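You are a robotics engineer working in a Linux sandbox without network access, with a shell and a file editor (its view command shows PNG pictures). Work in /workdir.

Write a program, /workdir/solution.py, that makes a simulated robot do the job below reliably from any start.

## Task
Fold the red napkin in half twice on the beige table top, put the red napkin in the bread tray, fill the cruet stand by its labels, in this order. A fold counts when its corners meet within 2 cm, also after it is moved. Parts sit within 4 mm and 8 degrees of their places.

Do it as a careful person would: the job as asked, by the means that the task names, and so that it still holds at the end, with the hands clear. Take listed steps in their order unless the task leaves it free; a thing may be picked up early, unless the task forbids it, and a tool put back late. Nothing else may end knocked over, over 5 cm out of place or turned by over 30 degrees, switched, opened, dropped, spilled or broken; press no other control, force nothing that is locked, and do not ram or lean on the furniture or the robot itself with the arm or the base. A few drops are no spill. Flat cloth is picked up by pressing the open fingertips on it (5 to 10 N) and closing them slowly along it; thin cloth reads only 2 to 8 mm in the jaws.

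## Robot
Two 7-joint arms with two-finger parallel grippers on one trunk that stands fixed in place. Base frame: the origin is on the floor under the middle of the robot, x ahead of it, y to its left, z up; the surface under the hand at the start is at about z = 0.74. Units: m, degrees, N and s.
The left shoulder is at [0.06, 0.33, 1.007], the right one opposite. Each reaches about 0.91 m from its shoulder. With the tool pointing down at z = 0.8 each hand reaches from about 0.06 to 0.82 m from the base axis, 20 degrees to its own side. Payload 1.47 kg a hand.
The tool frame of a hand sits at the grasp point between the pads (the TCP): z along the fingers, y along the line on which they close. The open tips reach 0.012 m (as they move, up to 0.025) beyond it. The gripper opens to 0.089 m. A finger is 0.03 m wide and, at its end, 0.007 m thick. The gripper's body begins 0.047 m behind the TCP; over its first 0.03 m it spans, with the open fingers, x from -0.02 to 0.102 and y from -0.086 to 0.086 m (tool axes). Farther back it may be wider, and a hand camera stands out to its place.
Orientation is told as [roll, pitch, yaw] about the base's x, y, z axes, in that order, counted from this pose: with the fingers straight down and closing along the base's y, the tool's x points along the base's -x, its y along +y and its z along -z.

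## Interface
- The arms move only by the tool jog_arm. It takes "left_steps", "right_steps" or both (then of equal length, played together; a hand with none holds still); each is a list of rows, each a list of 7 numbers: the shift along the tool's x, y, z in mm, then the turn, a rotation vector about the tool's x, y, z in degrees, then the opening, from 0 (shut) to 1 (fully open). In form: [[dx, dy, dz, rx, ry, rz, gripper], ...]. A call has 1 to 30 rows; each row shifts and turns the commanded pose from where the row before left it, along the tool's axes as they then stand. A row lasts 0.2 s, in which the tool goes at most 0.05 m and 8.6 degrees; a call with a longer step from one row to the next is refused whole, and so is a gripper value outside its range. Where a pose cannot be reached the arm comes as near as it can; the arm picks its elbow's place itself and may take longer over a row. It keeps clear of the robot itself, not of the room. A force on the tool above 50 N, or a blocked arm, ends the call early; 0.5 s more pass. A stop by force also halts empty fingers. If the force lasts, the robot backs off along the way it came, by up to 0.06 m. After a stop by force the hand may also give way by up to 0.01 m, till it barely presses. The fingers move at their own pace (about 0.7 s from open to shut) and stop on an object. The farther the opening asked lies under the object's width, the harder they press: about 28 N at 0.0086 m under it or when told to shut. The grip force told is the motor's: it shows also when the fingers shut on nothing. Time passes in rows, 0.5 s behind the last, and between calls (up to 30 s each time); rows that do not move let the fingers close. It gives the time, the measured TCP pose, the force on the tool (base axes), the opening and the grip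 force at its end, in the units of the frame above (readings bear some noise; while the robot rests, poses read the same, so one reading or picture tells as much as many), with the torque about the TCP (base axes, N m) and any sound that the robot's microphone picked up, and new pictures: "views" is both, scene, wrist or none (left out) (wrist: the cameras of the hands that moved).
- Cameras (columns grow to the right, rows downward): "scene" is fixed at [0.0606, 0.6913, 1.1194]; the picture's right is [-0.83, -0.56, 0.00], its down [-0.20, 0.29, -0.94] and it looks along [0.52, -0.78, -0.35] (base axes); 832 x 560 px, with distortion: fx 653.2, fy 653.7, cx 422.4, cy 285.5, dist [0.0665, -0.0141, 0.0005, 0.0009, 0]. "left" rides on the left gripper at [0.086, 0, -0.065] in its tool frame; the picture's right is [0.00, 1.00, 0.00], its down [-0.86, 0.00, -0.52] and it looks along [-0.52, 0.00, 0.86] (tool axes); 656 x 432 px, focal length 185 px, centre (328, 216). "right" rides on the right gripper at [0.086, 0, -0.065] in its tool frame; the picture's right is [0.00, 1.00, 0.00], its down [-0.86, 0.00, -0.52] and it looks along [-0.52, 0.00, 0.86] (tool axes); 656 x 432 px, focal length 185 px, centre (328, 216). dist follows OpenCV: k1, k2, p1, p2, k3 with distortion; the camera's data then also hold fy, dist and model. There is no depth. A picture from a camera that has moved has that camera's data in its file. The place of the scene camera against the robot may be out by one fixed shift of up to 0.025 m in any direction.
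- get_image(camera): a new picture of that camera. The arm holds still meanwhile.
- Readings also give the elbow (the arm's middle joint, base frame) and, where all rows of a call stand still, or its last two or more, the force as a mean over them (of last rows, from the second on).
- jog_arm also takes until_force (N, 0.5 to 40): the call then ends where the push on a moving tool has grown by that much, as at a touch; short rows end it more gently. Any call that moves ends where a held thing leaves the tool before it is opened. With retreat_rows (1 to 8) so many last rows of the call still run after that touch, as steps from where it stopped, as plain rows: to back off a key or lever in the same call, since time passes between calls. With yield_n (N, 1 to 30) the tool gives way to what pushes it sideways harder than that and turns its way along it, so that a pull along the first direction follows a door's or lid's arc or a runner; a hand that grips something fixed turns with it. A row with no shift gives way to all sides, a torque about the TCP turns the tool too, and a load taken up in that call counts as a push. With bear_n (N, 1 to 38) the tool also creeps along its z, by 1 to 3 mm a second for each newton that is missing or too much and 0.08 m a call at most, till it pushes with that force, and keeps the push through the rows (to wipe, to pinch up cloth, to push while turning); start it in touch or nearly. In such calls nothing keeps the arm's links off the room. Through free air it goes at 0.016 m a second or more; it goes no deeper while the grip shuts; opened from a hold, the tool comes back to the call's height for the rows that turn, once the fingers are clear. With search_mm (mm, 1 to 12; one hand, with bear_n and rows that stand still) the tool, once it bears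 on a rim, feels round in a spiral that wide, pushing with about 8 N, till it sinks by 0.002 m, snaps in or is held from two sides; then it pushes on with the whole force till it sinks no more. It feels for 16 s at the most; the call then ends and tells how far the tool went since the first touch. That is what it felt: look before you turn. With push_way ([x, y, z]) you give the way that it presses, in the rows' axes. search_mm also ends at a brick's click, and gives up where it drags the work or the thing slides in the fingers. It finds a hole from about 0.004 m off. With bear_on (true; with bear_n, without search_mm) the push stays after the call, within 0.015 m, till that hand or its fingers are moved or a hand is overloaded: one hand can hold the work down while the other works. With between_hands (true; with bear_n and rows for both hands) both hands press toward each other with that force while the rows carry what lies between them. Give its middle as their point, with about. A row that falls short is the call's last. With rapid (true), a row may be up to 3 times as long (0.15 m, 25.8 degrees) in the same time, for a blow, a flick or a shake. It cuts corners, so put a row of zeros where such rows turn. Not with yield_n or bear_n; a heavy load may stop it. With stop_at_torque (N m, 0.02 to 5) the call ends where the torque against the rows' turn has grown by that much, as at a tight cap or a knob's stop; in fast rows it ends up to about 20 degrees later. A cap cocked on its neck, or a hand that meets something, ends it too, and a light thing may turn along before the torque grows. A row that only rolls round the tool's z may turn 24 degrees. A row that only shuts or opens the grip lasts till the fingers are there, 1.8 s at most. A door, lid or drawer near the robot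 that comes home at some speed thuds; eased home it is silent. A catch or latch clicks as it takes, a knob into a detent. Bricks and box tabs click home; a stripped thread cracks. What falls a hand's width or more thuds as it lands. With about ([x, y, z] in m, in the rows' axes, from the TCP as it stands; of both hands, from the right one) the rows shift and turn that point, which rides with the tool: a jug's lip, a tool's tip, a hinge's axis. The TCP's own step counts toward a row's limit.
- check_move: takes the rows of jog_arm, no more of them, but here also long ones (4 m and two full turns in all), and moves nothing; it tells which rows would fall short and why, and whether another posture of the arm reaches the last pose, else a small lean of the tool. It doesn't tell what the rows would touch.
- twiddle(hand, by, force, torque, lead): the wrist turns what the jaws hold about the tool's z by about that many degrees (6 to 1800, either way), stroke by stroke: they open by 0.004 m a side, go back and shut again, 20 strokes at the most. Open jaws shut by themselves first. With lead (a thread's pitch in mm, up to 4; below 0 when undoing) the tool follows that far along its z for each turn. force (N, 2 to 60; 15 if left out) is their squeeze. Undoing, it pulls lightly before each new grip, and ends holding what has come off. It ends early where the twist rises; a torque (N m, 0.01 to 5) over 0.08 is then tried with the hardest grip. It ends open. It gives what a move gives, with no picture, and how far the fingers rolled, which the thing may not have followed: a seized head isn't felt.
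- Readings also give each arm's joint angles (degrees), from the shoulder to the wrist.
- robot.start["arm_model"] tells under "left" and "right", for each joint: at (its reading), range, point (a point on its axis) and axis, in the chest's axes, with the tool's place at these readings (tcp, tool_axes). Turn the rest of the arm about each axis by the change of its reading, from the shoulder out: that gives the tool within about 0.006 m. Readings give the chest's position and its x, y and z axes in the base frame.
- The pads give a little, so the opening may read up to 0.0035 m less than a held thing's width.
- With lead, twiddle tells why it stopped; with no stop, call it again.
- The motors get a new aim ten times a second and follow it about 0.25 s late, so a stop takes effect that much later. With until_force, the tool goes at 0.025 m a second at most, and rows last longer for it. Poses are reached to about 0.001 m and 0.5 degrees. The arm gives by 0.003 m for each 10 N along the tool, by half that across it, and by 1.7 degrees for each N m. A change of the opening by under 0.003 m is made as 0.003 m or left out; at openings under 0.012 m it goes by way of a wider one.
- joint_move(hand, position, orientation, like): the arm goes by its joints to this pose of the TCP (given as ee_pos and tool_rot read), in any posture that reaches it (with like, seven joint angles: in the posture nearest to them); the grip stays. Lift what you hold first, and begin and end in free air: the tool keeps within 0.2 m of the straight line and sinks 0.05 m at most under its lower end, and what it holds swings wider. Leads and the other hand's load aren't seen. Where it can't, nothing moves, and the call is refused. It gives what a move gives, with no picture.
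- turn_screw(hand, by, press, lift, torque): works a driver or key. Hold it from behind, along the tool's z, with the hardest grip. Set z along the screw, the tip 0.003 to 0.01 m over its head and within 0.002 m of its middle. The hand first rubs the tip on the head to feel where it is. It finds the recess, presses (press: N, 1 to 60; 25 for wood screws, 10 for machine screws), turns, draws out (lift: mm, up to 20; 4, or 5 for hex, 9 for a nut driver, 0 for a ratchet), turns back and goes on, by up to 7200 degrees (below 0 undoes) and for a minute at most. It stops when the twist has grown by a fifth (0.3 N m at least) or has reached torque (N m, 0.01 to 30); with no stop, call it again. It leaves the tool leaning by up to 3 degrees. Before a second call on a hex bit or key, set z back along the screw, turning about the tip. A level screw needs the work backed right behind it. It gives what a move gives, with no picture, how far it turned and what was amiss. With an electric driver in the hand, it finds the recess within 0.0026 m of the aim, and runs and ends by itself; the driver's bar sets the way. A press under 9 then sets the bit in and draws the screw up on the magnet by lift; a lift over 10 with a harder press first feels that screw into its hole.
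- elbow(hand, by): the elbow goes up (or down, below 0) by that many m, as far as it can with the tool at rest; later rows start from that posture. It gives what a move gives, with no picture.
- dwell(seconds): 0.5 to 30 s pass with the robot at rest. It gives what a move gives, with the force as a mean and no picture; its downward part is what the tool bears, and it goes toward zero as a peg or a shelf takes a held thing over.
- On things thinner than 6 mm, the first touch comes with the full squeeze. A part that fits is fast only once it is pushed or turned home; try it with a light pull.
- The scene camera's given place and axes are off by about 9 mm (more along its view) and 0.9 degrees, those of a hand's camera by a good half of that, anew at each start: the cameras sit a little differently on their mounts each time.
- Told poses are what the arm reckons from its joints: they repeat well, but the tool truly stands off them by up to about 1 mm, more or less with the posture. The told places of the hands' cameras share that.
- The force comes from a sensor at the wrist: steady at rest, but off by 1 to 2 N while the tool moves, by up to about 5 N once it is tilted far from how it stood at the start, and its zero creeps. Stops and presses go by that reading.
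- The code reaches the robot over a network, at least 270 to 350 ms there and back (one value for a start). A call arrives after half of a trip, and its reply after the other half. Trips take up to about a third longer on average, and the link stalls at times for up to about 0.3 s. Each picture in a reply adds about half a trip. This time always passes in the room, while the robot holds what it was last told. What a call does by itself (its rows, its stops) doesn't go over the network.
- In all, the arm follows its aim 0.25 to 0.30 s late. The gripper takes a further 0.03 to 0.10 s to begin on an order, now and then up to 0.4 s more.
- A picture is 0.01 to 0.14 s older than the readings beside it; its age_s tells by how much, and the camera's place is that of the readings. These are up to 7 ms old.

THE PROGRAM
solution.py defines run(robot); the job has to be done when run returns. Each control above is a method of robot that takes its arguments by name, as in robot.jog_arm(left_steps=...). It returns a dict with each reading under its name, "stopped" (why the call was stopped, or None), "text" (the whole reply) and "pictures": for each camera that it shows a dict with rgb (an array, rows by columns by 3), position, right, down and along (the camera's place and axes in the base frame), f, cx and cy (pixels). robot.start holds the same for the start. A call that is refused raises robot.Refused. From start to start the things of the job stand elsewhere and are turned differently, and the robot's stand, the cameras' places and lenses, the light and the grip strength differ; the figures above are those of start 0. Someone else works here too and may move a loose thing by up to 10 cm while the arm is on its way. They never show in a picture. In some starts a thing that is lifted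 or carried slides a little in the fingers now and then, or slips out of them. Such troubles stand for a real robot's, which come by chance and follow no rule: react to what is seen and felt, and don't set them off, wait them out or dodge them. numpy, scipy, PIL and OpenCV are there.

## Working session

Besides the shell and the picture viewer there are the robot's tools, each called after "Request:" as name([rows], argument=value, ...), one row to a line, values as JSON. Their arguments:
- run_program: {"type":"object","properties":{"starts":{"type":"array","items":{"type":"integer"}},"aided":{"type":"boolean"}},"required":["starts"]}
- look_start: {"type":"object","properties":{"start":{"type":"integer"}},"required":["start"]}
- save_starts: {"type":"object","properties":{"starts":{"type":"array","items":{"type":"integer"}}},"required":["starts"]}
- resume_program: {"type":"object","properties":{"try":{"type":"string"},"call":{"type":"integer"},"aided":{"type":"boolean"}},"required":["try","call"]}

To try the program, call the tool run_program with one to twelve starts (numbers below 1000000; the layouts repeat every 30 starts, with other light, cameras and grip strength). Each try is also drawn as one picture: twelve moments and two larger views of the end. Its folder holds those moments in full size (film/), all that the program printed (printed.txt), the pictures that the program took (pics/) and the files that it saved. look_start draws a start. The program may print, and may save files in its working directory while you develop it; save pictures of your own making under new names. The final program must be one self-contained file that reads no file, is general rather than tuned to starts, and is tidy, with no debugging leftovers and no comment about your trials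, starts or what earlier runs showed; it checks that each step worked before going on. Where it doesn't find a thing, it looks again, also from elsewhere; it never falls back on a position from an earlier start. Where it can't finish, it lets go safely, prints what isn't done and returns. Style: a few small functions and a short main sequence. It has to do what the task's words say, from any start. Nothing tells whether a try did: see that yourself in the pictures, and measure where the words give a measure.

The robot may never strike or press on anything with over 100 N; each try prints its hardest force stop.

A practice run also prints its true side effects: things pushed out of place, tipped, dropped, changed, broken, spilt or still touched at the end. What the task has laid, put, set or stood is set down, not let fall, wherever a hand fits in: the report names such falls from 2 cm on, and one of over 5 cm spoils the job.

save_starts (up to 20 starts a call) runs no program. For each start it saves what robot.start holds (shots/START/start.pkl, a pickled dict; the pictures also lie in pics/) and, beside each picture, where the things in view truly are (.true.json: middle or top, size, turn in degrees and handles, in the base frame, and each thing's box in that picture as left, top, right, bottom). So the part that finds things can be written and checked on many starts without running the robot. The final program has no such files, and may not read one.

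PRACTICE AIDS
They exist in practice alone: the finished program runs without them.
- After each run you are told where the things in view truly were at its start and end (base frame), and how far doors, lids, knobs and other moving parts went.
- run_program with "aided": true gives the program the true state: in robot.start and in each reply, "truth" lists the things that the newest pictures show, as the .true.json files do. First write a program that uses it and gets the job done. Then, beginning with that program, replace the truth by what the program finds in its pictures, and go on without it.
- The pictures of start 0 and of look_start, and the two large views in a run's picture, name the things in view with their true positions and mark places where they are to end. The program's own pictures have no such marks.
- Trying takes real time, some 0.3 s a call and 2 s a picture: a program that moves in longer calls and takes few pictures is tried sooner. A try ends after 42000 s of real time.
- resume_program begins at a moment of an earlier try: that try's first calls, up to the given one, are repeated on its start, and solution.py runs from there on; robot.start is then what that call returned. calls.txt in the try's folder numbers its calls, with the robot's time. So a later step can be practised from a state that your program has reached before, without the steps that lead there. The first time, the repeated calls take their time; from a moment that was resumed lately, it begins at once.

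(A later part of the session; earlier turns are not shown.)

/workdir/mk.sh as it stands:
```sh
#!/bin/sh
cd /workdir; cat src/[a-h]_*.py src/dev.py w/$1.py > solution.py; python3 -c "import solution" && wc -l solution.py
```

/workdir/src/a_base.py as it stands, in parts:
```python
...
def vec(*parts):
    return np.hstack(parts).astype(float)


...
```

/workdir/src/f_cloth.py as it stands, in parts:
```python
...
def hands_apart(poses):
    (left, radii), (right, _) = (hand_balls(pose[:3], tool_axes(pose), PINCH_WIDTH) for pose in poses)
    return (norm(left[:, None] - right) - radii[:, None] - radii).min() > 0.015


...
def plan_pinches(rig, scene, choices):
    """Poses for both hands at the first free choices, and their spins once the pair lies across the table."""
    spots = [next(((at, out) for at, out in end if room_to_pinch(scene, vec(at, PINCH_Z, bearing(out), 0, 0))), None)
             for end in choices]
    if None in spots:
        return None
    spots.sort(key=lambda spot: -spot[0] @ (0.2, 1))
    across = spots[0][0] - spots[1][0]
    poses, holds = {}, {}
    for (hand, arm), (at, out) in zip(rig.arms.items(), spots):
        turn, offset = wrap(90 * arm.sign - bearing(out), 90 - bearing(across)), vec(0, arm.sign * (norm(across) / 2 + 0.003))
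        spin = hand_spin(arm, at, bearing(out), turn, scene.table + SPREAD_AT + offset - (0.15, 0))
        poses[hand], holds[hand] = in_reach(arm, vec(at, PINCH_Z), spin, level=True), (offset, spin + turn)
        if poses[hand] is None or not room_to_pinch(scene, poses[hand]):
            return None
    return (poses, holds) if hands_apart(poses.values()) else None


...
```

```bash
cd /workdir && cat src/c_find.py src/d_cruets.py; cat w/x1.py; cat w/dv.py w/show.sh w/n2.py
```

```text
# ---------------------------------------------------------------- finding rigid things

SHORT, TALL = 0.062, 0.095
CRUETS = {"salt": SHORT, "pepper": SHORT, "oil": TALL, "vinegar": TALL, "herbs": SHORT}
UP = vec(0, 0, 1)
RING_PITCH, RING_FLOOR, RING_TOP = 0.05, 0.005, 0.025


def edge_score(views, outline):
    """How well outlines follow edges in the views, from 0 to 1; outline(view) gives their points and tangents."""
    total, seen, most = 0, 0, 0
    for view in views:
        points, tangents = outline(view)
        u, v = np.moveaxis(unit(view.project(points + 0.002 * tangents) - view.project(points)), -1, 0)
        uu, uv, vv = np.moveaxis(view.sample(view.slopes, points), -1, 0)
        along = uu * u * u + 2 * uv * u * v + vv * v * v
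        rise = np.maximum(np.sqrt(np.abs(uu + vv - along)) - np.sqrt(np.abs(along)), 0)
        weight = view.sees(points)
        total, seen, most = total + (weight * rise / (rise + 0.08)).sum(-1), seen + weight.sum(-1), points.shape[-2]
    return total / np.maximum(seen, 0.8 * most * min(len(views), 2))


def refine(score, guess, steps):
    """Climb from a guess to the nearest top of score; returns the place and its score."""
    offsets = grid(*[(0, -1, 1, -2, 2)] * len(guess)) * steps
    for scale in (0.5, 0.25, 0.1):
        values = score(guess + scale * offsets)
        guess = guess + scale * offsets[values.argmax()]
    return guess, values.max()


def search(score, middle, reach, steps):
    """The best place within reach of middle, and its score."""
    places = middle + grid(*[np.arange(-r, r + s / 2, s) for r, s in zip(reach, steps)])
    values = np.concatenate([score(places[i:i + 3000]) for i in range(0, len(places), 3000)])
    return max((refine(score, place, steps) for place in places[np.argsort(-values)[:4]]), key=lambda hit: hit[1])


def placed(places, points, directions=False):
    """Points (or directions) of a thing's own frame, for the thing standing at each (x, y, turn)."""
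    turned_points = points @ turned(np.outer(places[:, 2], UP)).mT
    return turned_points if directions else turned_points + np.c_[places[:, :2], np.full(len(places), TABLE_Z)][:, None]


def segments(ends, count):
    """Points and tangents along straight lines."""
    ends = np.array(ends, float)
    points = np.linspace(ends[:, 0], ends[:, 1], count, axis=1)
    return points.reshape(-1, 3), unit(ends[:, 1] - ends[:, 0]).repeat(count, 0)


def circle(centre, radius, count):
    out = np.c_[heading(np.arange(count) * 360 / count), np.zeros(count)]
    return centre + radius * out, np.cross(UP, out)


def find_shape(views, parts, middle, reach, steps):
    """Where a thing with these outline parts stands, as (x, y, turn), and how well it fits there."""
    points, tangents = (np.concatenate(column) for column in zip(*parts))

    def score(places):
        outline = placed(places, points), placed(places, tangents, directions=True)
        return edge_score(views, lambda view: outline)

    return search(score, middle, reach, vec(steps))


def find_table(views):
    """The table's middle, from its near and left edges."""
    edges = segments([[(-0.378, -0.1, 0), (-0.378, 0.34, 0)], [(-0.36, 0.359, 0), (0.1, 0.359, 0)]], 25)
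    return find_shape(views, [edges], vec(0.63, 0.02, 0), (0.14, 0.14, 0), (0.003, 0.003, 1))


def find_tray(views, middle, reach):
    sides = [[turned(turn * UP) @ (0.115, y, 0.035) for y in (-0.09, 0.09)] for turn in range(0, 360, 90)]
    return find_shape(views, [segments(sides, 8)], middle, reach, (0.005, 0.005, 3))


def slots(stand, x=0.0, z=RING_FLOOR):
    """The five places along the stand, from left to right."""
    return placed(stand[None], np.array([(x, RING_PITCH * (2 - i), z) for i in range(5)]))[0]


def find_stand(views, middle, reach):
    """The stand's middle ring and its turn, from the rims of the rings and the frames of the labels."""
    parts = []
    for y in RING_PITCH * np.arange(-2, 3):
        parts.append(circle(vec(0, y, RING_TOP), 0.0185, 8))
        parts.append(segments([[(x, y - 0.014, 0.004), (x, y + 0.014, 0.004)] for x in (-0.023, -0.036)], 2))
        parts.append(segments([[(-0.026, y + s, 0.004), (-0.033, y + s, 0.004)] for s in (-0.0213, 0.0213)], 2))
    return find_shape(views, parts, middle, reach, (0.003, 0.003, 1.5))


def cruet_outline(height, feet, up):
    """The outline of cruets with these feet and axes, as edge_score wants it."""
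    if height == SHORT:
        sides, cap, collar = [(0.012, 0.0157), (0.024, 0.016), (0.035, 0.0155), (0.045, 0.0143)], 0.0135, 0.05
    else:
        sides, cap, collar = [(0.02, 0.0158), (0.04, 0.0158), (0.058, 0.0158), (0.087, 0.0085)], 0.0085, 0.08
    marks = [(z, r, turn, 1) for z, r in sides for turn in (-90, 90)]
    marks += [(height - 0.002, cap, turn, 0) for turn in range(0, 360, 36)]
    marks += [(collar, cap, turn, 0) for turn in (-45, 0, 45)]
    z, radius, turn, lengthwise = np.array(marks).T[..., None]
    up = np.broadcast_to(up, feet.shape)[:, None]

    def outline(view):
        across = unit(np.cross(up, view.position - feet[:, None] - height * up))
        out = np.cos(np.radians(turn)) * np.cross(across, up) + np.sin(np.radians(turn)) * across
        return feet[:, None] + z * up + radius * out, np.where(lengthwise, up, np.cross(up, out))

    return outline


def upright_score(views, height, z=TABLE_Z):
    return lambda places: edge_score(views, cruet_outline(height, np.c_[places, np.full(len(places), z)], UP))


# ---------------------------------------------------------------- cruets

GRIP_HEIGHT, CARRY_Z, WIDE, LOOSE = 0.047, 0.93, 0.054, 0.040
PLATE = 0.004


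class Scene:
    """Where things were last seen; the stand and the tray as (x, y, turn)."""

    def __init__(self, table, stand, tray, cruets):
        self.table, self.stand, self.tray, self.cruets = table, stand, tray, cruets
        self.rings = {}

    def obstacles(self, *but):
        things = {name: box(vec(at, TABLE_Z), (0.004, 0.004, CRUETS[name] - 0.01), rounding=0.013)
                  for name, at in self.cruets.items()}
        things["rings"] = box(vec(self.stand[:2], TABLE_Z), (0.022, 0.122, RING_TOP), (0, 0, self.stand[2]))
        things["plate"] = box(slots(self.stand, -0.009, 0)[2], (0.034, 0.128, 0.004), (0, 0, self.stand[2]))
        things["tray"] = box(vec(self.tray[:2], TABLE_Z), (0.1, 0.1, 0.018), (0, 0, self.tray[2]), 0.018)
        return furniture(self.table) + [thing for name, thing in things.items() if name not in but]


def hold_pose(foot, spin, tilt):
    """Hand poses that hold an upright cruet with its foot at this point."""
    pose = np.c_[np.tile(foot, (len(spin), 1)), spin, np.asarray(tilt)[..., None] * heading(spin)]
    pose[:, :3] += (0, 0, GRIP_HEIGHT) - 0.008 * tool_axes(pose)[..., 2]
    return pose


def best_hold(arm, foot, tilt, opening, boxes, start=None):
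    """The roomiest way to hold a cruet there: its merit, the pose, and the posture over it."""
    offset, swing = grid(np.arange(-135, 136, 15), [0] if arm.sign > 0 else [0, -20, -40]).T
    poses = hold_pose(foot, bearing(foot[:2] - arm.shoulder[:2]) + offset, tilt)
    raised = poses.copy()
    raised[:, 2] = CARRY_Z
    (low, low_ok), (high, high_ok) = arm.inverse(poses, swing), arm.inverse(raised, swing)
    way = np.linspace(low, high, 4)
    if start is not None:
        way = np.concatenate([way, np.linspace(start + 0 * high, high, 12)[2:]])
    room = arm.clearance(way.reshape(-1, 7), opening, boxes).reshape(len(way), -1).min(0)
    merit = np.minimum(room, 0.015) - 1e-4 * abs(tilt) - 2e-5 * np.abs(offset) - 3e-5 * np.abs(swing)
    best = np.where(low_ok & high_ok, merit, -1).argmax()
    return merit[best] if low_ok[best] and high_ok[best] else -1, poses[best], high[best]


def best_hand(rig, scene, name, source, target, in_stand):
    """Merit, hand and tilt of the best way to carry a cruet from source to target."""
    options = []
    for hand, tilt in itertools.product(HANDS, (0, 15, 28, 40)):
        arm = rig.arms[hand]
        if max(norm(source[:2] - arm.shoulder[:2]), norm(target[:2] - arm.shoulder[:2])) < 0.74 + 0.004 * tilt:
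            pick = best_hold(arm, source, tilt, WIDE, scene.obstacles(name))[0]
            place = best_hold(arm, target, tilt, LOOSE, scene.obstacles(name, *(("rings", "plate") if in_stand else ())))[0]
            options.append((min(pick, place) + 0.1 * max(pick, place), hand, tilt))
    return max(options, default=(-1, None, 0))
NM=dict(salt='salt cellar',pepper='pepper pot',oil='oil cruet',vinegar='vinegar cruet',herbs='herb shaker')
def tpos(n): return vec(TRUTH[NM[n]]['centre'][:2])
def tinfo(n): t=TRUTH[NM[n]]; return t['centre'],t['tilt'],t['foot_top_z']
SURVEY={'left':[(-.12,.13,1.02,90,0,15),(.0,-.03,1.0,90,0,15),(-.08,.18,1.02,0,15,0)],'right':[(-.12,-.15,1.02,-90,0,-15),(.0,-.04,1.0,-90,0,-15),(-.08,-.18,1.02,0,15,0)]}
def carry(rig,sc,n,tg,in_stand):
    spy=rig.robot
    src=vec(tpos(n),TABLE_Z); m,h,tilt=best_hand(rig,sc,n,src,tg,in_stand); arm=rig.arms[h]
    rig.rest([x for x in HANDS if x!=h][0])
    for k in range(3):
        src=vec(tpos(n),TABLE_Z); sc.cruets[n]=src[:2]
        m1,pose,q=best_hold(arm,src,tilt,WIDE,sc.obstacles(n),rig.joints(h)); log(n,h,tilt,'merit',round(m,3),round(m1,3),'q',q.round())
        if rig.swing_to(h,q): return False
        say(rig,h,'over'); spy.tag=n+'-over'; rig.look(h)
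        if norm(tpos(n)-src[:2])<.003: break
        log('MOVED',src,tpos(n))
    rig.move({h:dict(to=vec(pose[:2],TABLE_Z+CRUETS[n]+.045,pose[3:]),opening=WIDE)}); spy.tag=n+'-low'; rig.look(h)
    if norm(tpos(n)-src[:2])>.003: log('MOVED LATE',src,tpos(n)); rig.move({h:dict(z=CARRY_Z)}); return False
    if rig.move({h:dict(to=pose)},until_force=4): say(rig,h,'touch'); rig.move({h:dict(z=CARRY_Z)}); return False
    rig.move({h:dict(opening=0)}); say(rig,h,'grip'); spy.tag=n+'-grip'; rig.look(h); log(tinfo(n))
    st=rig.move({h:dict(z=CARRY_Z)},step=.025); spy.tag=n+'-held'; rig.look(h); say(rig,h,'held'); log(tinfo(n))
    if st or rig.width(h)<.02: log('LOST'); rig.move({h:dict(opening=OPEN)}); return False
    m2,pose,q=best_hold(arm,tg,tilt,LOOSE,sc.obstacles(n,'stand'),rig.joints(h)); log('place merit',round(m2,3),'q',q.round())
    st=rig.swing_to(h,q); spy.tag=n+'-above'; rig.look(h); log(tinfo(n))
    if st or rig.width(h)<.02: log('LOST'); rig.move({h:dict(opening=OPEN)}); return False
    st=rig.move({h:dict(to=pose+(0,0,.04,0,0,0))},step=.025); spy.tag=n+'-hover'; rig.look(h); say(rig,h,'hover'); log(tinfo(n),tg)
    pose[:2]+=rig.pose(h)[:2]-tpos(n)-(pose[:2]-tg[:2])+(heading(START*77+len(n)*50)*[0,.002,.003,.004][START%4] if in_stand else 0)
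    rig.move({h:dict(to=pose+(0,0,.033,0,0,0))})
    rig.move({h:dict(to=pose-(0,0,.008,0,0,0))},until_force=3,step=.003); say(rig,h,'down'); log('dz',round(rig.pose(h)[2]-pose[2],4))
    if rig.pose(h)[2]-pose[2]>.01:
        rig.move({h:dict(rows=3)},bear_n=6,search_mm=6,push_way=(rig.tool(h).T@(0,0,-1)).tolist()); say(rig,h,'search'); log(rig.reading['text'][:300]); log('dz',round(rig.pose(h)[2]-pose[2],4))
    rig.move({h:dict(opening=LOOSE)}); rig.move({h:[dict(z=CARRY_Z),dict(opening=OPEN)]},step=.025); spy.tag=n+'-done'; rig.look(h); log('END',n,tinfo(n),'err',(tpos(n)-tg[:2]).round(4))
    sc.cruets[n]=tpos(n); return True
def run(robot):
    rig=devrig(robot); spy=rig.robot
    try:
        rig.travel('left',vec(.40,.22,1.1,-90,0,0)); say(rig,'left'); spy.tag='first'; rig.look('left')
        T=vec(TRUTH['beige table top']['top'][:2]); F=furniture(T)
        rig.rest('right'); say(rig,'right','rest'); spy.tag='survey'
        for h in HANDS:
            for p in SURVEY[h]: rig.travel(h,vec(p)+vec(T,0,0,0,0),F); rig.look(h); say(rig,h,'survey')
            rig.rest(h)
        tr=TRUTH['bread tray']; st=vec(TRUTH['cruet stand']['centre'][:2])
        sc=Scene(T,vec(st,0),vec(tr['centre'][:2],tr['yaw']),{n:tpos(n) for n in NM})
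        for i,n in enumerate(CRUETS):
            for k in range(2):
                st=vec(TRUTH['cruet stand']['centre'][:2]); tg=vec(st+(.009,.1-.05*i),TABLE_Z+PLATE)
                if TRUTH[NM[n]]['tilt']>10: break
                if best_hand(rig,sc,n,vec(tpos(n),TABLE_Z),tg,True)[0]<-.02: log('NO PLAN',n); break
                if carry(rig,sc,n,tg,True): break
        for h in HANDS: rig.rest(h)
    except Exception: log(traceback.format_exc())
import sys,glob,pickle,re,time;sys.path.insert(0,'/workdir/w')
import os
SRC=[f for f in sorted(glob.glob('/workdir/src/[a-h]_*.py'))]
exec(''.join(open(f).read() for f in SRC))
from sheet import sheet
np.set_printoptions(precision=3,suppress=True,linewidth=200)
NM=dict(salt='salt cellar',pepper='pepper pot',oil='oil cruet',vinegar='vinegar cruet',herbs='herb shaker')
C0=np.array([.086,0,-.065]); _a=np.radians(31.1); A0=np.array([[0,1,0],[-np.cos(_a),0,-np.sin(_a)],[-np.sin(_a),0,np.cos(_a)]]).T
def load(f): return pickle.load(open(f,'rb'))
def runs(pat): return sorted(glob.glob('/workdir/runs/'+pat),key=lambda r:[int(x) for x in re.findall(r'\d+',r)])
def frame(pic):
    v=View(pic); tool=v.axes@A0.T; return v.position-tool@C0,tool
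def shift_of(run,h):
    f=f'{run}/shift_{h}.npy'
    if not os.path.exists(f):
        pics=[d['pic'] for d in map(load,sorted(glob.glob(f'{run}/shot_*_{h}_*.pkl'))) if d['last'][h+'_grip_width']>.088][:6]
        np.save(f,calibrate(pics,*frame(pics[-1])))
    return np.load(f)
def view_of(f):
    d=load(f); h=f.split('/')[-1].split('_')[2]; tcp,tool=frame(d['pic']); w=d['last'][h+'_grip_width']
    v=View(d['pic'],d['shift'] if d.get('shift') is not None and np.any(d['shift']) else shift_of(os.path.dirname(f),h)).hide_fingers(tcp,tool,w); v.truth=d['truth']; v.last=d['last']; v.hand=h; v.tcp=tcp; v.tool=tool; v.name=f.split('start')[-1].replace('/shot','')[:-4]; return v
def views(run,pat): return [view_of(f) for f in sorted(glob.glob(f'{run}/shot_{pat}.pkl'))]
def plane(v,o,u,w,nu,nw):
    """image with rows along w, cols along u"""
    P=o+np.arange(nw)[:,None,None]*vec(w)+np.arange(nu)[None,:,None]*vec(u); return v.sample(v.rgb,P)[...,::-1].clip(0,255).astype(np.uint8).copy()
#!/bin/sh
# show.sh RUNGLOB NLOOKCOLS closeup-patterns...
cd /workdir; R=$1; C=$2; shift; shift
python3 w/n2.py "$R" $C 'look*' 1; mv w/a.jpg w/b.jpg
python3 - "$R" "$@" <<'P'
exec(open('w/dv.py').read())
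import sys
ims=[];lab=[]
for run in runs(sys.argv[1]):
    for f in sorted(sum([glob.glob(f'{run}/shot_{p}.pkl') for p in sys.argv[2:]],[])):
        d=load(f); v=View(d['pic']); im=d['pic']['rgb'][...,::-1].copy()
        if 'scene' in f: u=v.project(vec(d['truth']['red napkin']['centre'])); im=cv2.getRectSubPix(im,(440,330),(float(u[0]),float(u[1])))
        else: im=im[20:350,108:548]
        ims.append(im); lab.append(f.split('shot_')[1][:-4])
sheet(ims,'w/a.jpg',4,1,labels=lab)
a,b=cv2.imread('w/a.jpg'),cv2.imread('w/b.jpg'); W=max(a.shape[1],b.shape[1]); cv2.imwrite('w/a.jpg',np.vstack([cv2.copyMakeBorder(x,0,0,0,W-x.shape[1],0) for x in(a,b)]))
P
exec(open('w/n1.py').read().split("if __name__")[0])
import sys
ims=[];lab=[];cols=int(sys.argv[2]); pat=sys.argv[3] if len(sys.argv)>3 else 'look*'; sc=float(sys.argv[4]) if len(sys.argv)>4 else .75
for run in runs(sys.argv[1]):
    s=int(run.split('start')[-1]); L=sorted(glob.glob(f'{run}/shot_*_left_{pat}.pkl')); R=sorted(glob.glob(f'{run}/shot_*_right_{pat}.pkl')); k=0
    for a,b in zip(L,R):
        V=[view_of(a),view_of(b)]; tr=V[1].truth; mid=load(f'w/state_{s}.pkl')[0]+SPREAD_AT
        try: n=Napkin(V,mid)
        except Failed: continue
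        im,px=drawn(n,V,mid,np.array(tr['red napkin']['own_corners']) if 'red napkin' in tr else None)
        ims.append(im[30:470,30:470]); lab.append(f'{s} {V[1].name.split("_",1)[1].replace("right_","")} {n.area:.2f}'); k+=1
    while k%cols: ims.append(np.zeros((9,9,3),np.uint8)); lab.append(''); k+=1
sheet(ims,'w/a.jpg',cols,sc,labels=lab)
```

View /workdir/start0/pics/000_scene.png

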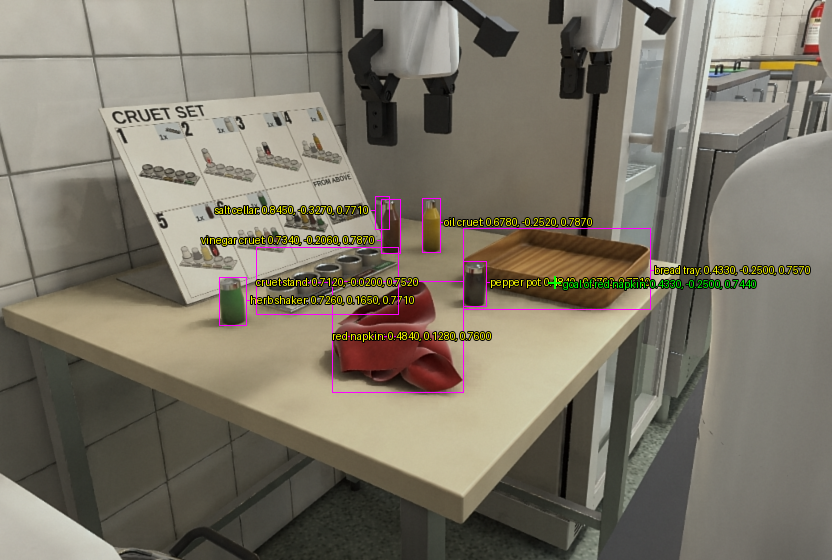

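```bash
cd /workdir && python3 - <<'P'
f='src/f_cloth.py'; s=open(f).read()
s=s.replace("""    return (poses, holds) if hands_apart(poses.values()) else None
""","""    raised = [vec(offset, 0, spin, 0, 0) for offset, spin in holds.values()]
    return (poses, holds) if hands_apart(poses.values()) and hands_apart(raised) else None
""")
open(f,'w').write(s)
P
./mk.sh x2
```

```text
837 solution.py
```

Request:
run_program(starts=[19,49,15,45,8,38], aided=true)

```text
start 19: the program ran to its end; ended at 225 s after 87 calls; force stops 0; side effects: none; picture: runs/012_start19/film.png
truly, at the start (base frame, m): red napkin middle [0.511, 0.116, 0.758], its own corners [[0.42, 0.214, 0.748], [0.493, 0.136, 0.741], [0.626, 0.076, 0.741], [0.464, 0.164, 0.783]], 23% lying open; beige table top top [0.61, -0.05, 0.74], turned -90.0 degrees; set basket top [0.39, -0.221, 0.744], turned -79.0 degrees; salt cellar middle [0.583, -0.351, 0.771], turned 50.0 degrees; pepper pot middle [0.57, -0.226, 0.771], turned 49.0 degrees; oil cruet middle [0.64, -0.311, 0.787], turned 97.0 degrees; vinegar cruet middle [0.652, -0.246, 0.787], turned 121.0 degrees; herb shaker middle [0.739, 0.066, 0.771], turned 113.0 degrees; cruet stand middle [0.662, -0.02, 0.752], turned -90.0 degrees; bread tray middle [0.39, -0.221, 0.757], turned -79.0 degrees
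truly, at the end (base frame, m): red napkin middle [0.438, 0.163, 0.743], its own corners [[0.308, 0.0, 0.741], [0.323, 0.285, 0.743], [0.611, 0.319, 0.74], [0.591, 0.002, 0.746]], 88% lying open; beige table top top [0.61, -0.05, 0.74], turned -90.0 degrees; salt cellar middle [0.583, -0.351, 0.771], turned 50.0 degrees; pepper pot middle [0.57, -0.226, 0.771], turned 49.0 degrees; oil cruet middle [0.64, -0.311, 0.787], turned 97.0 degrees; vinegar cruet middle [0.652, -0.246, 0.787], turned 121.0 degrees; herb shaker middle [0.739, 0.066, 0.771], turned 113.0 degrees; bread tray middle [0.39, -0.221, 0.757], turned -79.0 degrees; cruet stand middle [0.662, -0.02, 0.752], turned -90.0 degrees; dough mixer guard middle [0.5, 0.453, 0.583], turned to 0.0 degrees (shut 0.0, open 80.0)
truly, parts that move: dough mixer guard turns from 0 (shut) to 80 (open) degrees: 0 at the start, 0 to 0 on the way, 0 at the end; dough mixer speed dial turns from 0 (shut) to 120 (open) degrees: 0 at the start, 0 to 0 on the way, 0 at the end; dough mixer hook turns from 0 (shut) to 180 (open) degrees: 0 at the start, 0 to 0 on the way, 0 at the end

start 49: the program ran to its end; ended at 218 s after 85 calls; force stops 0; side effects: none; picture: runs/012_start49/film.png
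truly, at the start (base frame, m): red napkin middle [0.511, 0.116, 0.758], its own corners [[0.42, 0.214, 0.748], [0.493, 0.136, 0.741], [0.626, 0.076, 0.741], [0.464, 0.164, 0.783]], 23% lying open; beige table top top [0.61, -0.05, 0.74], turned -90.0 degrees; set basket top [0.39, -0.221, 0.744], turned -79.0 degrees; salt cellar middle [0.583, -0.351, 0.771], turned 50.0 degrees; pepper pot middle [0.57, -0.226, 0.771], turned 49.0 degrees; oil cruet middle [0.64, -0.311, 0.787], turned 97.0 degrees; vinegar cruet middle [0.652, -0.246, 0.787], turned 121.0 degrees; herb shaker middle [0.739, 0.066, 0.771], turned 113.0 degrees; bread tray middle [0.39, -0.221, 0.757], turned -79.0 degrees; cruet stand middle [0.662, -0.02, 0.752], turned -90.0 degrees
truly, at the end (base frame, m): red napkin middle [0.489, 0.205, 0.75], its own corners [[0.292, 0.285, 0.741], [0.53, 0.222, 0.741], [0.573, 0.01, 0.744], [0.509, 0.24, 0.741]], 37% lying open; beige table top top [0.61, -0.05, 0.74], turned -90.0 degrees; set basket top [0.39, -0.221, 0.744], turned -79.0 degrees; salt cellar middle [0.583, -0.351, 0.771], turned 50.0 degrees; pepper pot middle [0.57, -0.226, 0.771], turned 49.0 degrees; oil cruet middle [0.64, -0.311, 0.787], turned 97.0 degrees; vinegar cruet middle [0.652, -0.246, 0.787], turned 121.0 degrees; herb shaker middle [0.739, 0.066, 0.771], turned 113.0 degrees; cruet stand middle [0.662, -0.02, 0.752], turned -90.0 degrees; cruet set leaflet middle [0.871, -0.057, 0.873], turned -90.0 degrees; bread tray middle [0.39, -0.221, 0.757], turned -79.0 degrees; dough mixer speed dial middle [0.588, 0.507, 0.68], turned to 0.0 degrees (shut 0.0, open 120.0); dough mixer guard middle [0.5, 0.453, 0.583], turned to 0.0 degrees (shut 0.0, open 80.0)
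truly, parts that move: dough mixer guard turns from 0 (shut) to 80 (open) degrees: 0 at the start, 0 to 0 on the way, 0 at the end; dough mixer speed dial turns from 0 (shut) to 120 (open) degrees: 0 at the start, 0 to 0 on the way, 0 at the end

start 15: the program ran to its end; ended at 282 s after 110 calls; force stops 0; side effects: none; picture: runs/012_start15/film.png
truly, at the start (base frame, m): red napkin middle [0.494, 0.176, 0.758], its own corners [[0.4, 0.266, 0.759], [0.472, 0.192, 0.741], [0.584, 0.123, 0.741], [0.462, 0.236, 0.772]], 22% lying open; beige table top top [0.66, 0.05, 0.74], turned -90.0 degrees; set basket top [0.427, -0.15, 0.744], turned -93.0 degrees; salt cellar middle [0.653, -0.237, 0.771], turned -123.0 degrees; pepper pot middle [0.619, -0.002, 0.771], turned 119.0 degrees; oil cruet middle [0.724, -0.211, 0.787], turned -72.0 degrees; vinegar cruet middle [0.668, -0.09, 0.787], turned 39.0 degrees; herb shaker middle [0.733, 0.26, 0.771], turned 95.0 degrees; bread tray middle [0.427, -0.15, 0.757], turned -93.0 degrees; cruet stand middle [0.712, 0.08, 0.752], turned -90.0 degrees; drinks fridge door middle [0.43, -0.637, 0.956], turned to 0.0 degrees (shut 0.0, open 112.0)
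truly, at the end (base frame, m): red napkin middle [0.452, -0.112, 0.759], its own corners [[0.389, 0.027, 0.741], [0.438, -0.112, 0.752], [0.393, -0.083, 0.745], [0.607, -0.029, 0.741]], 32% lying open; beige table top top [0.66, 0.05, 0.74], turned -90.0 degrees; set basket top [0.427, -0.15, 0.744], turned -93.0 degrees; salt cellar middle [0.653, -0.237, 0.771], turned -123.0 degrees; pepper pot middle [0.619, -0.002, 0.771], turned 119.0 degrees; oil cruet middle [0.724, -0.211, 0.787], turned -72.0 degrees; vinegar cruet middle [0.668, -0.09, 0.787], turned 39.0 degrees; herb shaker middle [0.733, 0.26, 0.771], turned 95.0 degrees; bread tray middle [0.427, -0.15, 0.757], turned -93.0 degrees
truly, parts that move: drinks fridge door turns from 0 (shut) to 112 (open) degrees: 0 at the start, 0 to 0 on the way, 0 at the end; dough mixer guard turns from 0 (shut) to 80 (open) degrees: 0 at the start, 0 to 0 on the way, 0 at the end; dough mixer speed dial turns from 0 (shut) to 120 (open) degrees: 0 at the start, 0 to 0 on the way, 0 at the end

start 45: the program ran to its end; ended at 166 s after 76 calls; force stops 0; side effects: none; picture: runs/012_start45/film.png
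truly, at the start (base frame, m): red napkin middle [0.494, 0.176, 0.758], its own corners [[0.4, 0.266, 0.759], [0.472, 0.192, 0.741], [0.584, 0.122, 0.741], [0.462, 0.236, 0.772]], 22% lying open; beige table top top [0.66, 0.05, 0.74], turned -90.0 degrees; set basket top [0.427, -0.15, 0.744], turned -93.0 degrees; salt cellar middle [0.652, -0.237, 0.771], turned -123.0 degrees; pepper pot middle [0.619, -0.003, 0.771], turned 119.0 degrees; oil cruet middle [0.724, -0.211, 0.787], turned -72.0 degrees; vinegar cruet middle [0.668, -0.09, 0.787], turned 39.0 degrees; herb shaker middle [0.733, 0.26, 0.771], turned 95.0 degrees; drinks fridge door middle [0.43, -0.638, 0.956], turned to 0.0 degrees (shut 0.0, open 112.0); drink can middle [0.619, -0.64, 0.852], turned -90.0 degrees; drink can middle [0.62, -0.548, 0.852], turned -92.0 degrees; drink can middle [0.617, -0.46, 0.852], turned -91.0 degrees; drink can middle [0.699, -0.55, 0.852], turned -92.0 degrees; drink can middle [0.7, -0.642, 0.852], turned -92.0 degrees; cruet stand middle [0.712, 0.08, 0.752], turned -90.0 degrees; bread tray middle [0.427, -0.15, 0.757], turned -93.0 degrees
truly, at the end (base frame, m): red napkin middle [0.424, -0.11, 0.755], its own corners [[0.387, 0.039, 0.743], [0.528, -0.109, 0.746], [0.522, -0.104, 0.745], [0.432, -0.032, 0.74]], 32% lying open; beige table top top [0.66, 0.05, 0.74], turned -90.0 degrees; set basket top [0.427, -0.15, 0.744], turned -93.0 degrees; salt cellar middle [0.652, -0.237, 0.771], turned -123.0 degrees; pepper pot middle [0.619, -0.003, 0.771], turned 119.0 degrees; oil cruet middle [0.724, -0.211, 0.787], turned -72.0 degrees; vinegar cruet middle [0.668, -0.09, 0.787], turned 39.0 degrees; herb shaker middle [0.733, 0.26, 0.771], turned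 95.0 degrees; bread tray middle [0.427, -0.15, 0.757], turned -93.0 degrees
truly, parts that move: drinks fridge door turns from 0 (shut) to 112 (open) degrees: 0 at the start, 0 to 0 on the way, 0 at the end; dough mixer guard turns from 0 (shut) to 80 (open) degrees: 0 at the start, 0 to 0 on the way, 0 at the end; dough mixer speed dial turns from 0 (shut) to 120 (open) degrees: 0 at the start, 0 to 0 on the way, 0 at the end

start 8: the program ran to its end; ended at 202 s after 81 calls; force stops 0; side effects: none; picture: runs/012_start8/film.png
truly, at the start (base frame, m): red napkin middle [0.452, 0.065, 0.76], its own corners [[0.389, 0.176, 0.745], [0.433, 0.081, 0.74], [0.526, 0.013, 0.741], [0.428, 0.127, 0.794]], 22% lying open; beige table top top [0.66, -0.05, 0.74], turned -90.0 degrees; set basket top [0.44, -0.25, 0.744], turned -90.0 degrees; salt cellar middle [0.601, -0.137, 0.771], turned -137.0 degrees; pepper pot middle [0.712, -0.348, 0.771], turned 23.0 degrees; oil cruet middle [0.783, -0.368, 0.787], turned -87.0 degrees; vinegar cruet middle [0.735, -0.198, 0.787], turned 29.0 degrees; herb shaker middle [0.675, 0.195, 0.771], turned 3.0 degrees; bread tray middle [0.44, -0.25, 0.757], turned -90.0 degrees; cruet stand middle [0.712, -0.02, 0.752], turned -90.0 degrees
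truly, at the end (base frame, m): red napkin middle [0.492, 0.114, 0.743], its own corners [[0.335, 0.283, 0.745], [0.646, 0.27, 0.741], [0.645, -0.04, 0.741], [0.385, -0.038, 0.74]], 85% lying open; beige table top top [0.66, -0.05, 0.74], turned -90.0 degrees; set basket top [0.44, -0.25, 0.744], turned -90.0 degrees; salt cellar middle [0.601, -0.137, 0.771], turned -137.0 degrees; pepper pot middle [0.712, -0.348, 0.771], turned 23.0 degrees; oil cruet middle [0.783, -0.368, 0.787], turned -87.0 degrees; vinegar cruet middle [0.735, -0.198, 0.787], turned 29.0 degrees; herb shaker middle [0.675, 0.195, 0.771], turned 3.0 degrees; cruet stand middle [0.712, -0.02, 0.752], turned -90.0 degrees; cruet set leaflet middle [0.919, -0.05, 0.873], turned -90.0 degrees; dough mixer speed dial middle [0.638, 0.507, 0.68], turned to 0.0 degrees (shut 0.0, open 120.0); bread tray middle [0.44, -0.25, 0.757], turned -90.0 degrees; dough mixer guard middle [0.55, 0.453, 0.583], turned to 0.0 degrees (shut 0.0, open 80.0)
truly, parts that move: dough mixer guard turns from 0 (shut) to 80 (open) degrees: 0 at the start, 0 to 0 on the way, 0 at the end; dough mixer speed dial turns from 0 (shut) to 120 (open) degrees: 0 at the start, 0 to 0 on the way, 0 at the end

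start 38: the program ran to its end; ended at 213 s after 86 calls; force stops 0; side effects: none; picture: runs/012_start38/film.png
truly, at the start (base frame, m): red napkin middle [0.452, 0.065, 0.76], its own corners [[0.389, 0.176, 0.745], [0.433, 0.081, 0.74], [0.526, 0.013, 0.741], [0.428, 0.127, 0.794]], 22% lying open; beige table top top [0.66, -0.05, 0.74], turned -90.0 degrees; set basket top [0.44, -0.25, 0.744], turned -90.0 degrees; salt cellar middle [0.601, -0.137, 0.771], turned -137.0 degrees; pepper pot middle [0.712, -0.348, 0.771], turned 23.0 degrees; oil cruet middle [0.783, -0.368, 0.787], turned -87.0 degrees; vinegar cruet middle [0.735, -0.198, 0.787], turned 29.0 degrees; herb shaker middle [0.675, 0.195, 0.771], turned 3.0 degrees; bread tray middle [0.44, -0.25, 0.757], turned -90.0 degrees
truly, at the end (base frame, m): red napkin middle [0.465, -0.24, 0.758], its own corners [[0.398, -0.248, 0.749], [0.378, -0.195, 0.745], [0.49, -0.137, 0.79], [0.479, -0.137, 0.761]], 24% lying open; beige table top top [0.66, -0.05, 0.74], turned -90.0 degrees; set basket top [0.44, -0.25, 0.744], turned -90.0 degrees; salt cellar middle [0.601, -0.137, 0.771], turned -137.0 degrees; pepper pot middle [0.712, -0.348, 0.771], turned 23.0 degrees; oil cruet middle [0.783, -0.368, 0.787], turned -87.0 degrees; vinegar cruet middle [0.735, -0.198, 0.787], turned 29.0 degrees; herb shaker middle [0.678, 0.194, 0.771], turned 2.0 degrees; bread tray middle [0.44, -0.25, 0.757], turned -90.0 degrees; cruet stand middle [0.712, -0.02, 0.752], turned -90.0 degrees
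truly, parts that move: dough mixer guard turns from 0 (shut) to 80 (open) degrees: 0 at the start, 0 to 0 on the way, 0 at the end; dough mixer speed dial turns from 0 (shut) to 120 (open) degrees: 0 at the start, 0 to 0 on the way, 0 at the end; drinks fridge door turns from 0 (shut) to 112 (open) degrees: 0 at the start, 0 to 0 on the way, 0 at the end
```

```bash
cd /workdir; python3 w/n2.py '012*' 8 'look*' 0.55; for s in 15 45 38; do echo == $s; grep -E 'ROUND|pair|Fail|STOP' runs/012_start$s/log.txt | cut -c1-150; done
```

```text
== 15
ROUND 0 call 10 area 0.204 [0.037 0.179 0.145 0.205] [[0.506, 0.063], [0.543, 0.06], [0.569, 0.237], [0.424, 0.251]]
pair False [  0.44   0.24   0.77 146.76  -0.     0.  ] [ 0.56  0.11  0.77 18.45  0.    0.  ]
  #15 t49.3 STOP stopped in row 5 (right hand): the force on the tool changed by as much as was asked; the 
ROUND 1 call 24 area 0.339 [0.001 0.306 0.195 0.341] [[0.388, 0.041], [0.388, 0.042], [0.539, 0.309], [0.358, 0.381]]
pair True [ 0.51  0.31  0.77 64.97  0.    0.  ] [ 0.42  0.12  0.77 64.97  0.    0.  ]
ROUND 2 call 36 area 0.778 [0.267 0.329 0.301 0.259] [[0.384, 0.081], [0.644, 0.02], [0.63, 0.348], [0.329, 0.334]]
pair True [0.62 0.33 0.77 3.   0.   0.  ] [0.35 0.31 0.77 3.   0.   0.  ]
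ROUND 3 call 48 area 0.929 [0.317 0.314 0.29  0.321] [[0.319, 0.068], [0.636, 0.076], [0.638, 0.39], [0.348, 0.388]]
pair True [ 0.62  0.38  0.77 89.23  0.    0.  ] [  0.62   0.12   0.77 -90.77  -0.    -0.  ]
ROUND 4 call 60 area 0.965 [0.301 0.315 0.308 0.323] [[0.352, 0.041], [0.653, 0.051], [0.649, 0.365], [0.34, 0.364]]
pair True [ 0.64  0.34  0.77 -0.05  0.   -0.  ] [ 0.35  0.34  0.77 -0.05  8.   -0.01]
ROUND 5 call 72 area 0.983 [0.315 0.315 0.311 0.317] [[0.325, 0.06], [0.641, 0.057], [0.634, 0.372], [0.323, 0.377]]
ROUND F1 call 84 area 0.515 [0.156 0.328 0.159 0.323] [[0.423, 0.054], [0.578, 0.056], [0.587, 0.383], [0.428, 0.378]]
ROUND F2 call 97 area 0.288 [0.212 0.142 0.188 0.186] [[0.398, 0.06], [0.558, 0.2], [0.53, 0.339], [0.368, 0.244]]
== 45
ROUND 0 call 12 area 0.205 [0.036 0.184 0.143 0.206] [[0.505, 0.063], [0.54, 0.058], [0.568, 0.24], [0.426, 0.253]]
pair False [  0.44   0.24   0.77 -28.95   0.    -0.  ] [  0.53   0.07   0.77 -76.17   0.    -0.  ]
  #17 t41.4 STOP stopped in row 2 (right hand): the force on the tool changed by as much as was asked; the 
ROUND 1 call 26 area 0.492 [0.103 0.307 0.188 0.344] [[0.353, 0.052], [0.452, 0.023], [0.538, 0.318], [0.367, 0.396]]
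pair True [ 0.51  0.31  0.77 73.72  0.    0.  ] [   0.44    0.04    0.77 -106.28   -0.     -0.  ]
ROUND 2 call 38 area 0.975 [0.315 0.322 0.312 0.313] [[0.332, 0.081], [0.647, 0.06], [0.643, 0.382], [0.331, 0.393]]
ROUND F1 call 50 area 0.513 [0.153 0.336 0.135 0.318] [[0.395, 0.058], [0.548, 0.058], [0.51, 0.392], [0.376, 0.376]]
ROUND F2 call 63 area 0.307 [0.118 0.255 0.11  0.184] [[0.451, 0.095], [0.563, 0.13], [0.431, 0.347], [0.366, 0.258]]
== 38
ROUND 0 call 10 area 0.213 [0.02  0.194 0.136 0.217] [[0.441, -0.052], [0.46, -0.055], [0.536, 0.123], [0.407, 0.163]]
pair False [  0.42   0.14   0.77 -28.07   0.    -0.  ] [   0.46   -0.04    0.77 -102.55   -0.     -0.  ]
  #15 t40.5 STOP stopped in row 2 (right hand): the force on the tool changed by as much as was asked; the 
ROUND 1 call 24 area 0.367 [0.095 0.204 0.197 0.304] [[0.358, -0.018], [0.452, -0.002], [0.536, 0.184], [0.368, 0.286]]
pair True [ 0.51  0.18  0.77 64.08  0.    0.  ] [   0.43    0.03    0.77 -115.92   -0.     -0.  ]
ROUND 2 call 36 area 0.794 [0.287 0.225 0.312 0.263] [[0.352, -0.0], [0.639, 0.001], [0.644, 0.226], [0.334, 0.262]]
pair True [ 0.63  0.21  0.77 -6.59  0.   -0.  ] [ 0.35  0.24  0.77 -6.59  0.   -0.  ]
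ROUND 3 call 48 area 1.016 [0.313 0.32  0.319 0.321] [[0.341, -0.037], [0.653, -0.01], [0.639, 0.31], [0.321, 0.283]]
ROUND F1 call 60 area 0.51 [0.153 0.319 0.145 0.329] [[0.433, -0.048], [0.586, -0.039], [0.564, 0.279], [0.419, 0.281]]
ROUND F2 call 73 area 0.269 [0.107 0.173 0.127 0.212] [[0.413, 0.045], [0.517, 0.019], [0.584, 0.179], [0.478, 0.247]]
```

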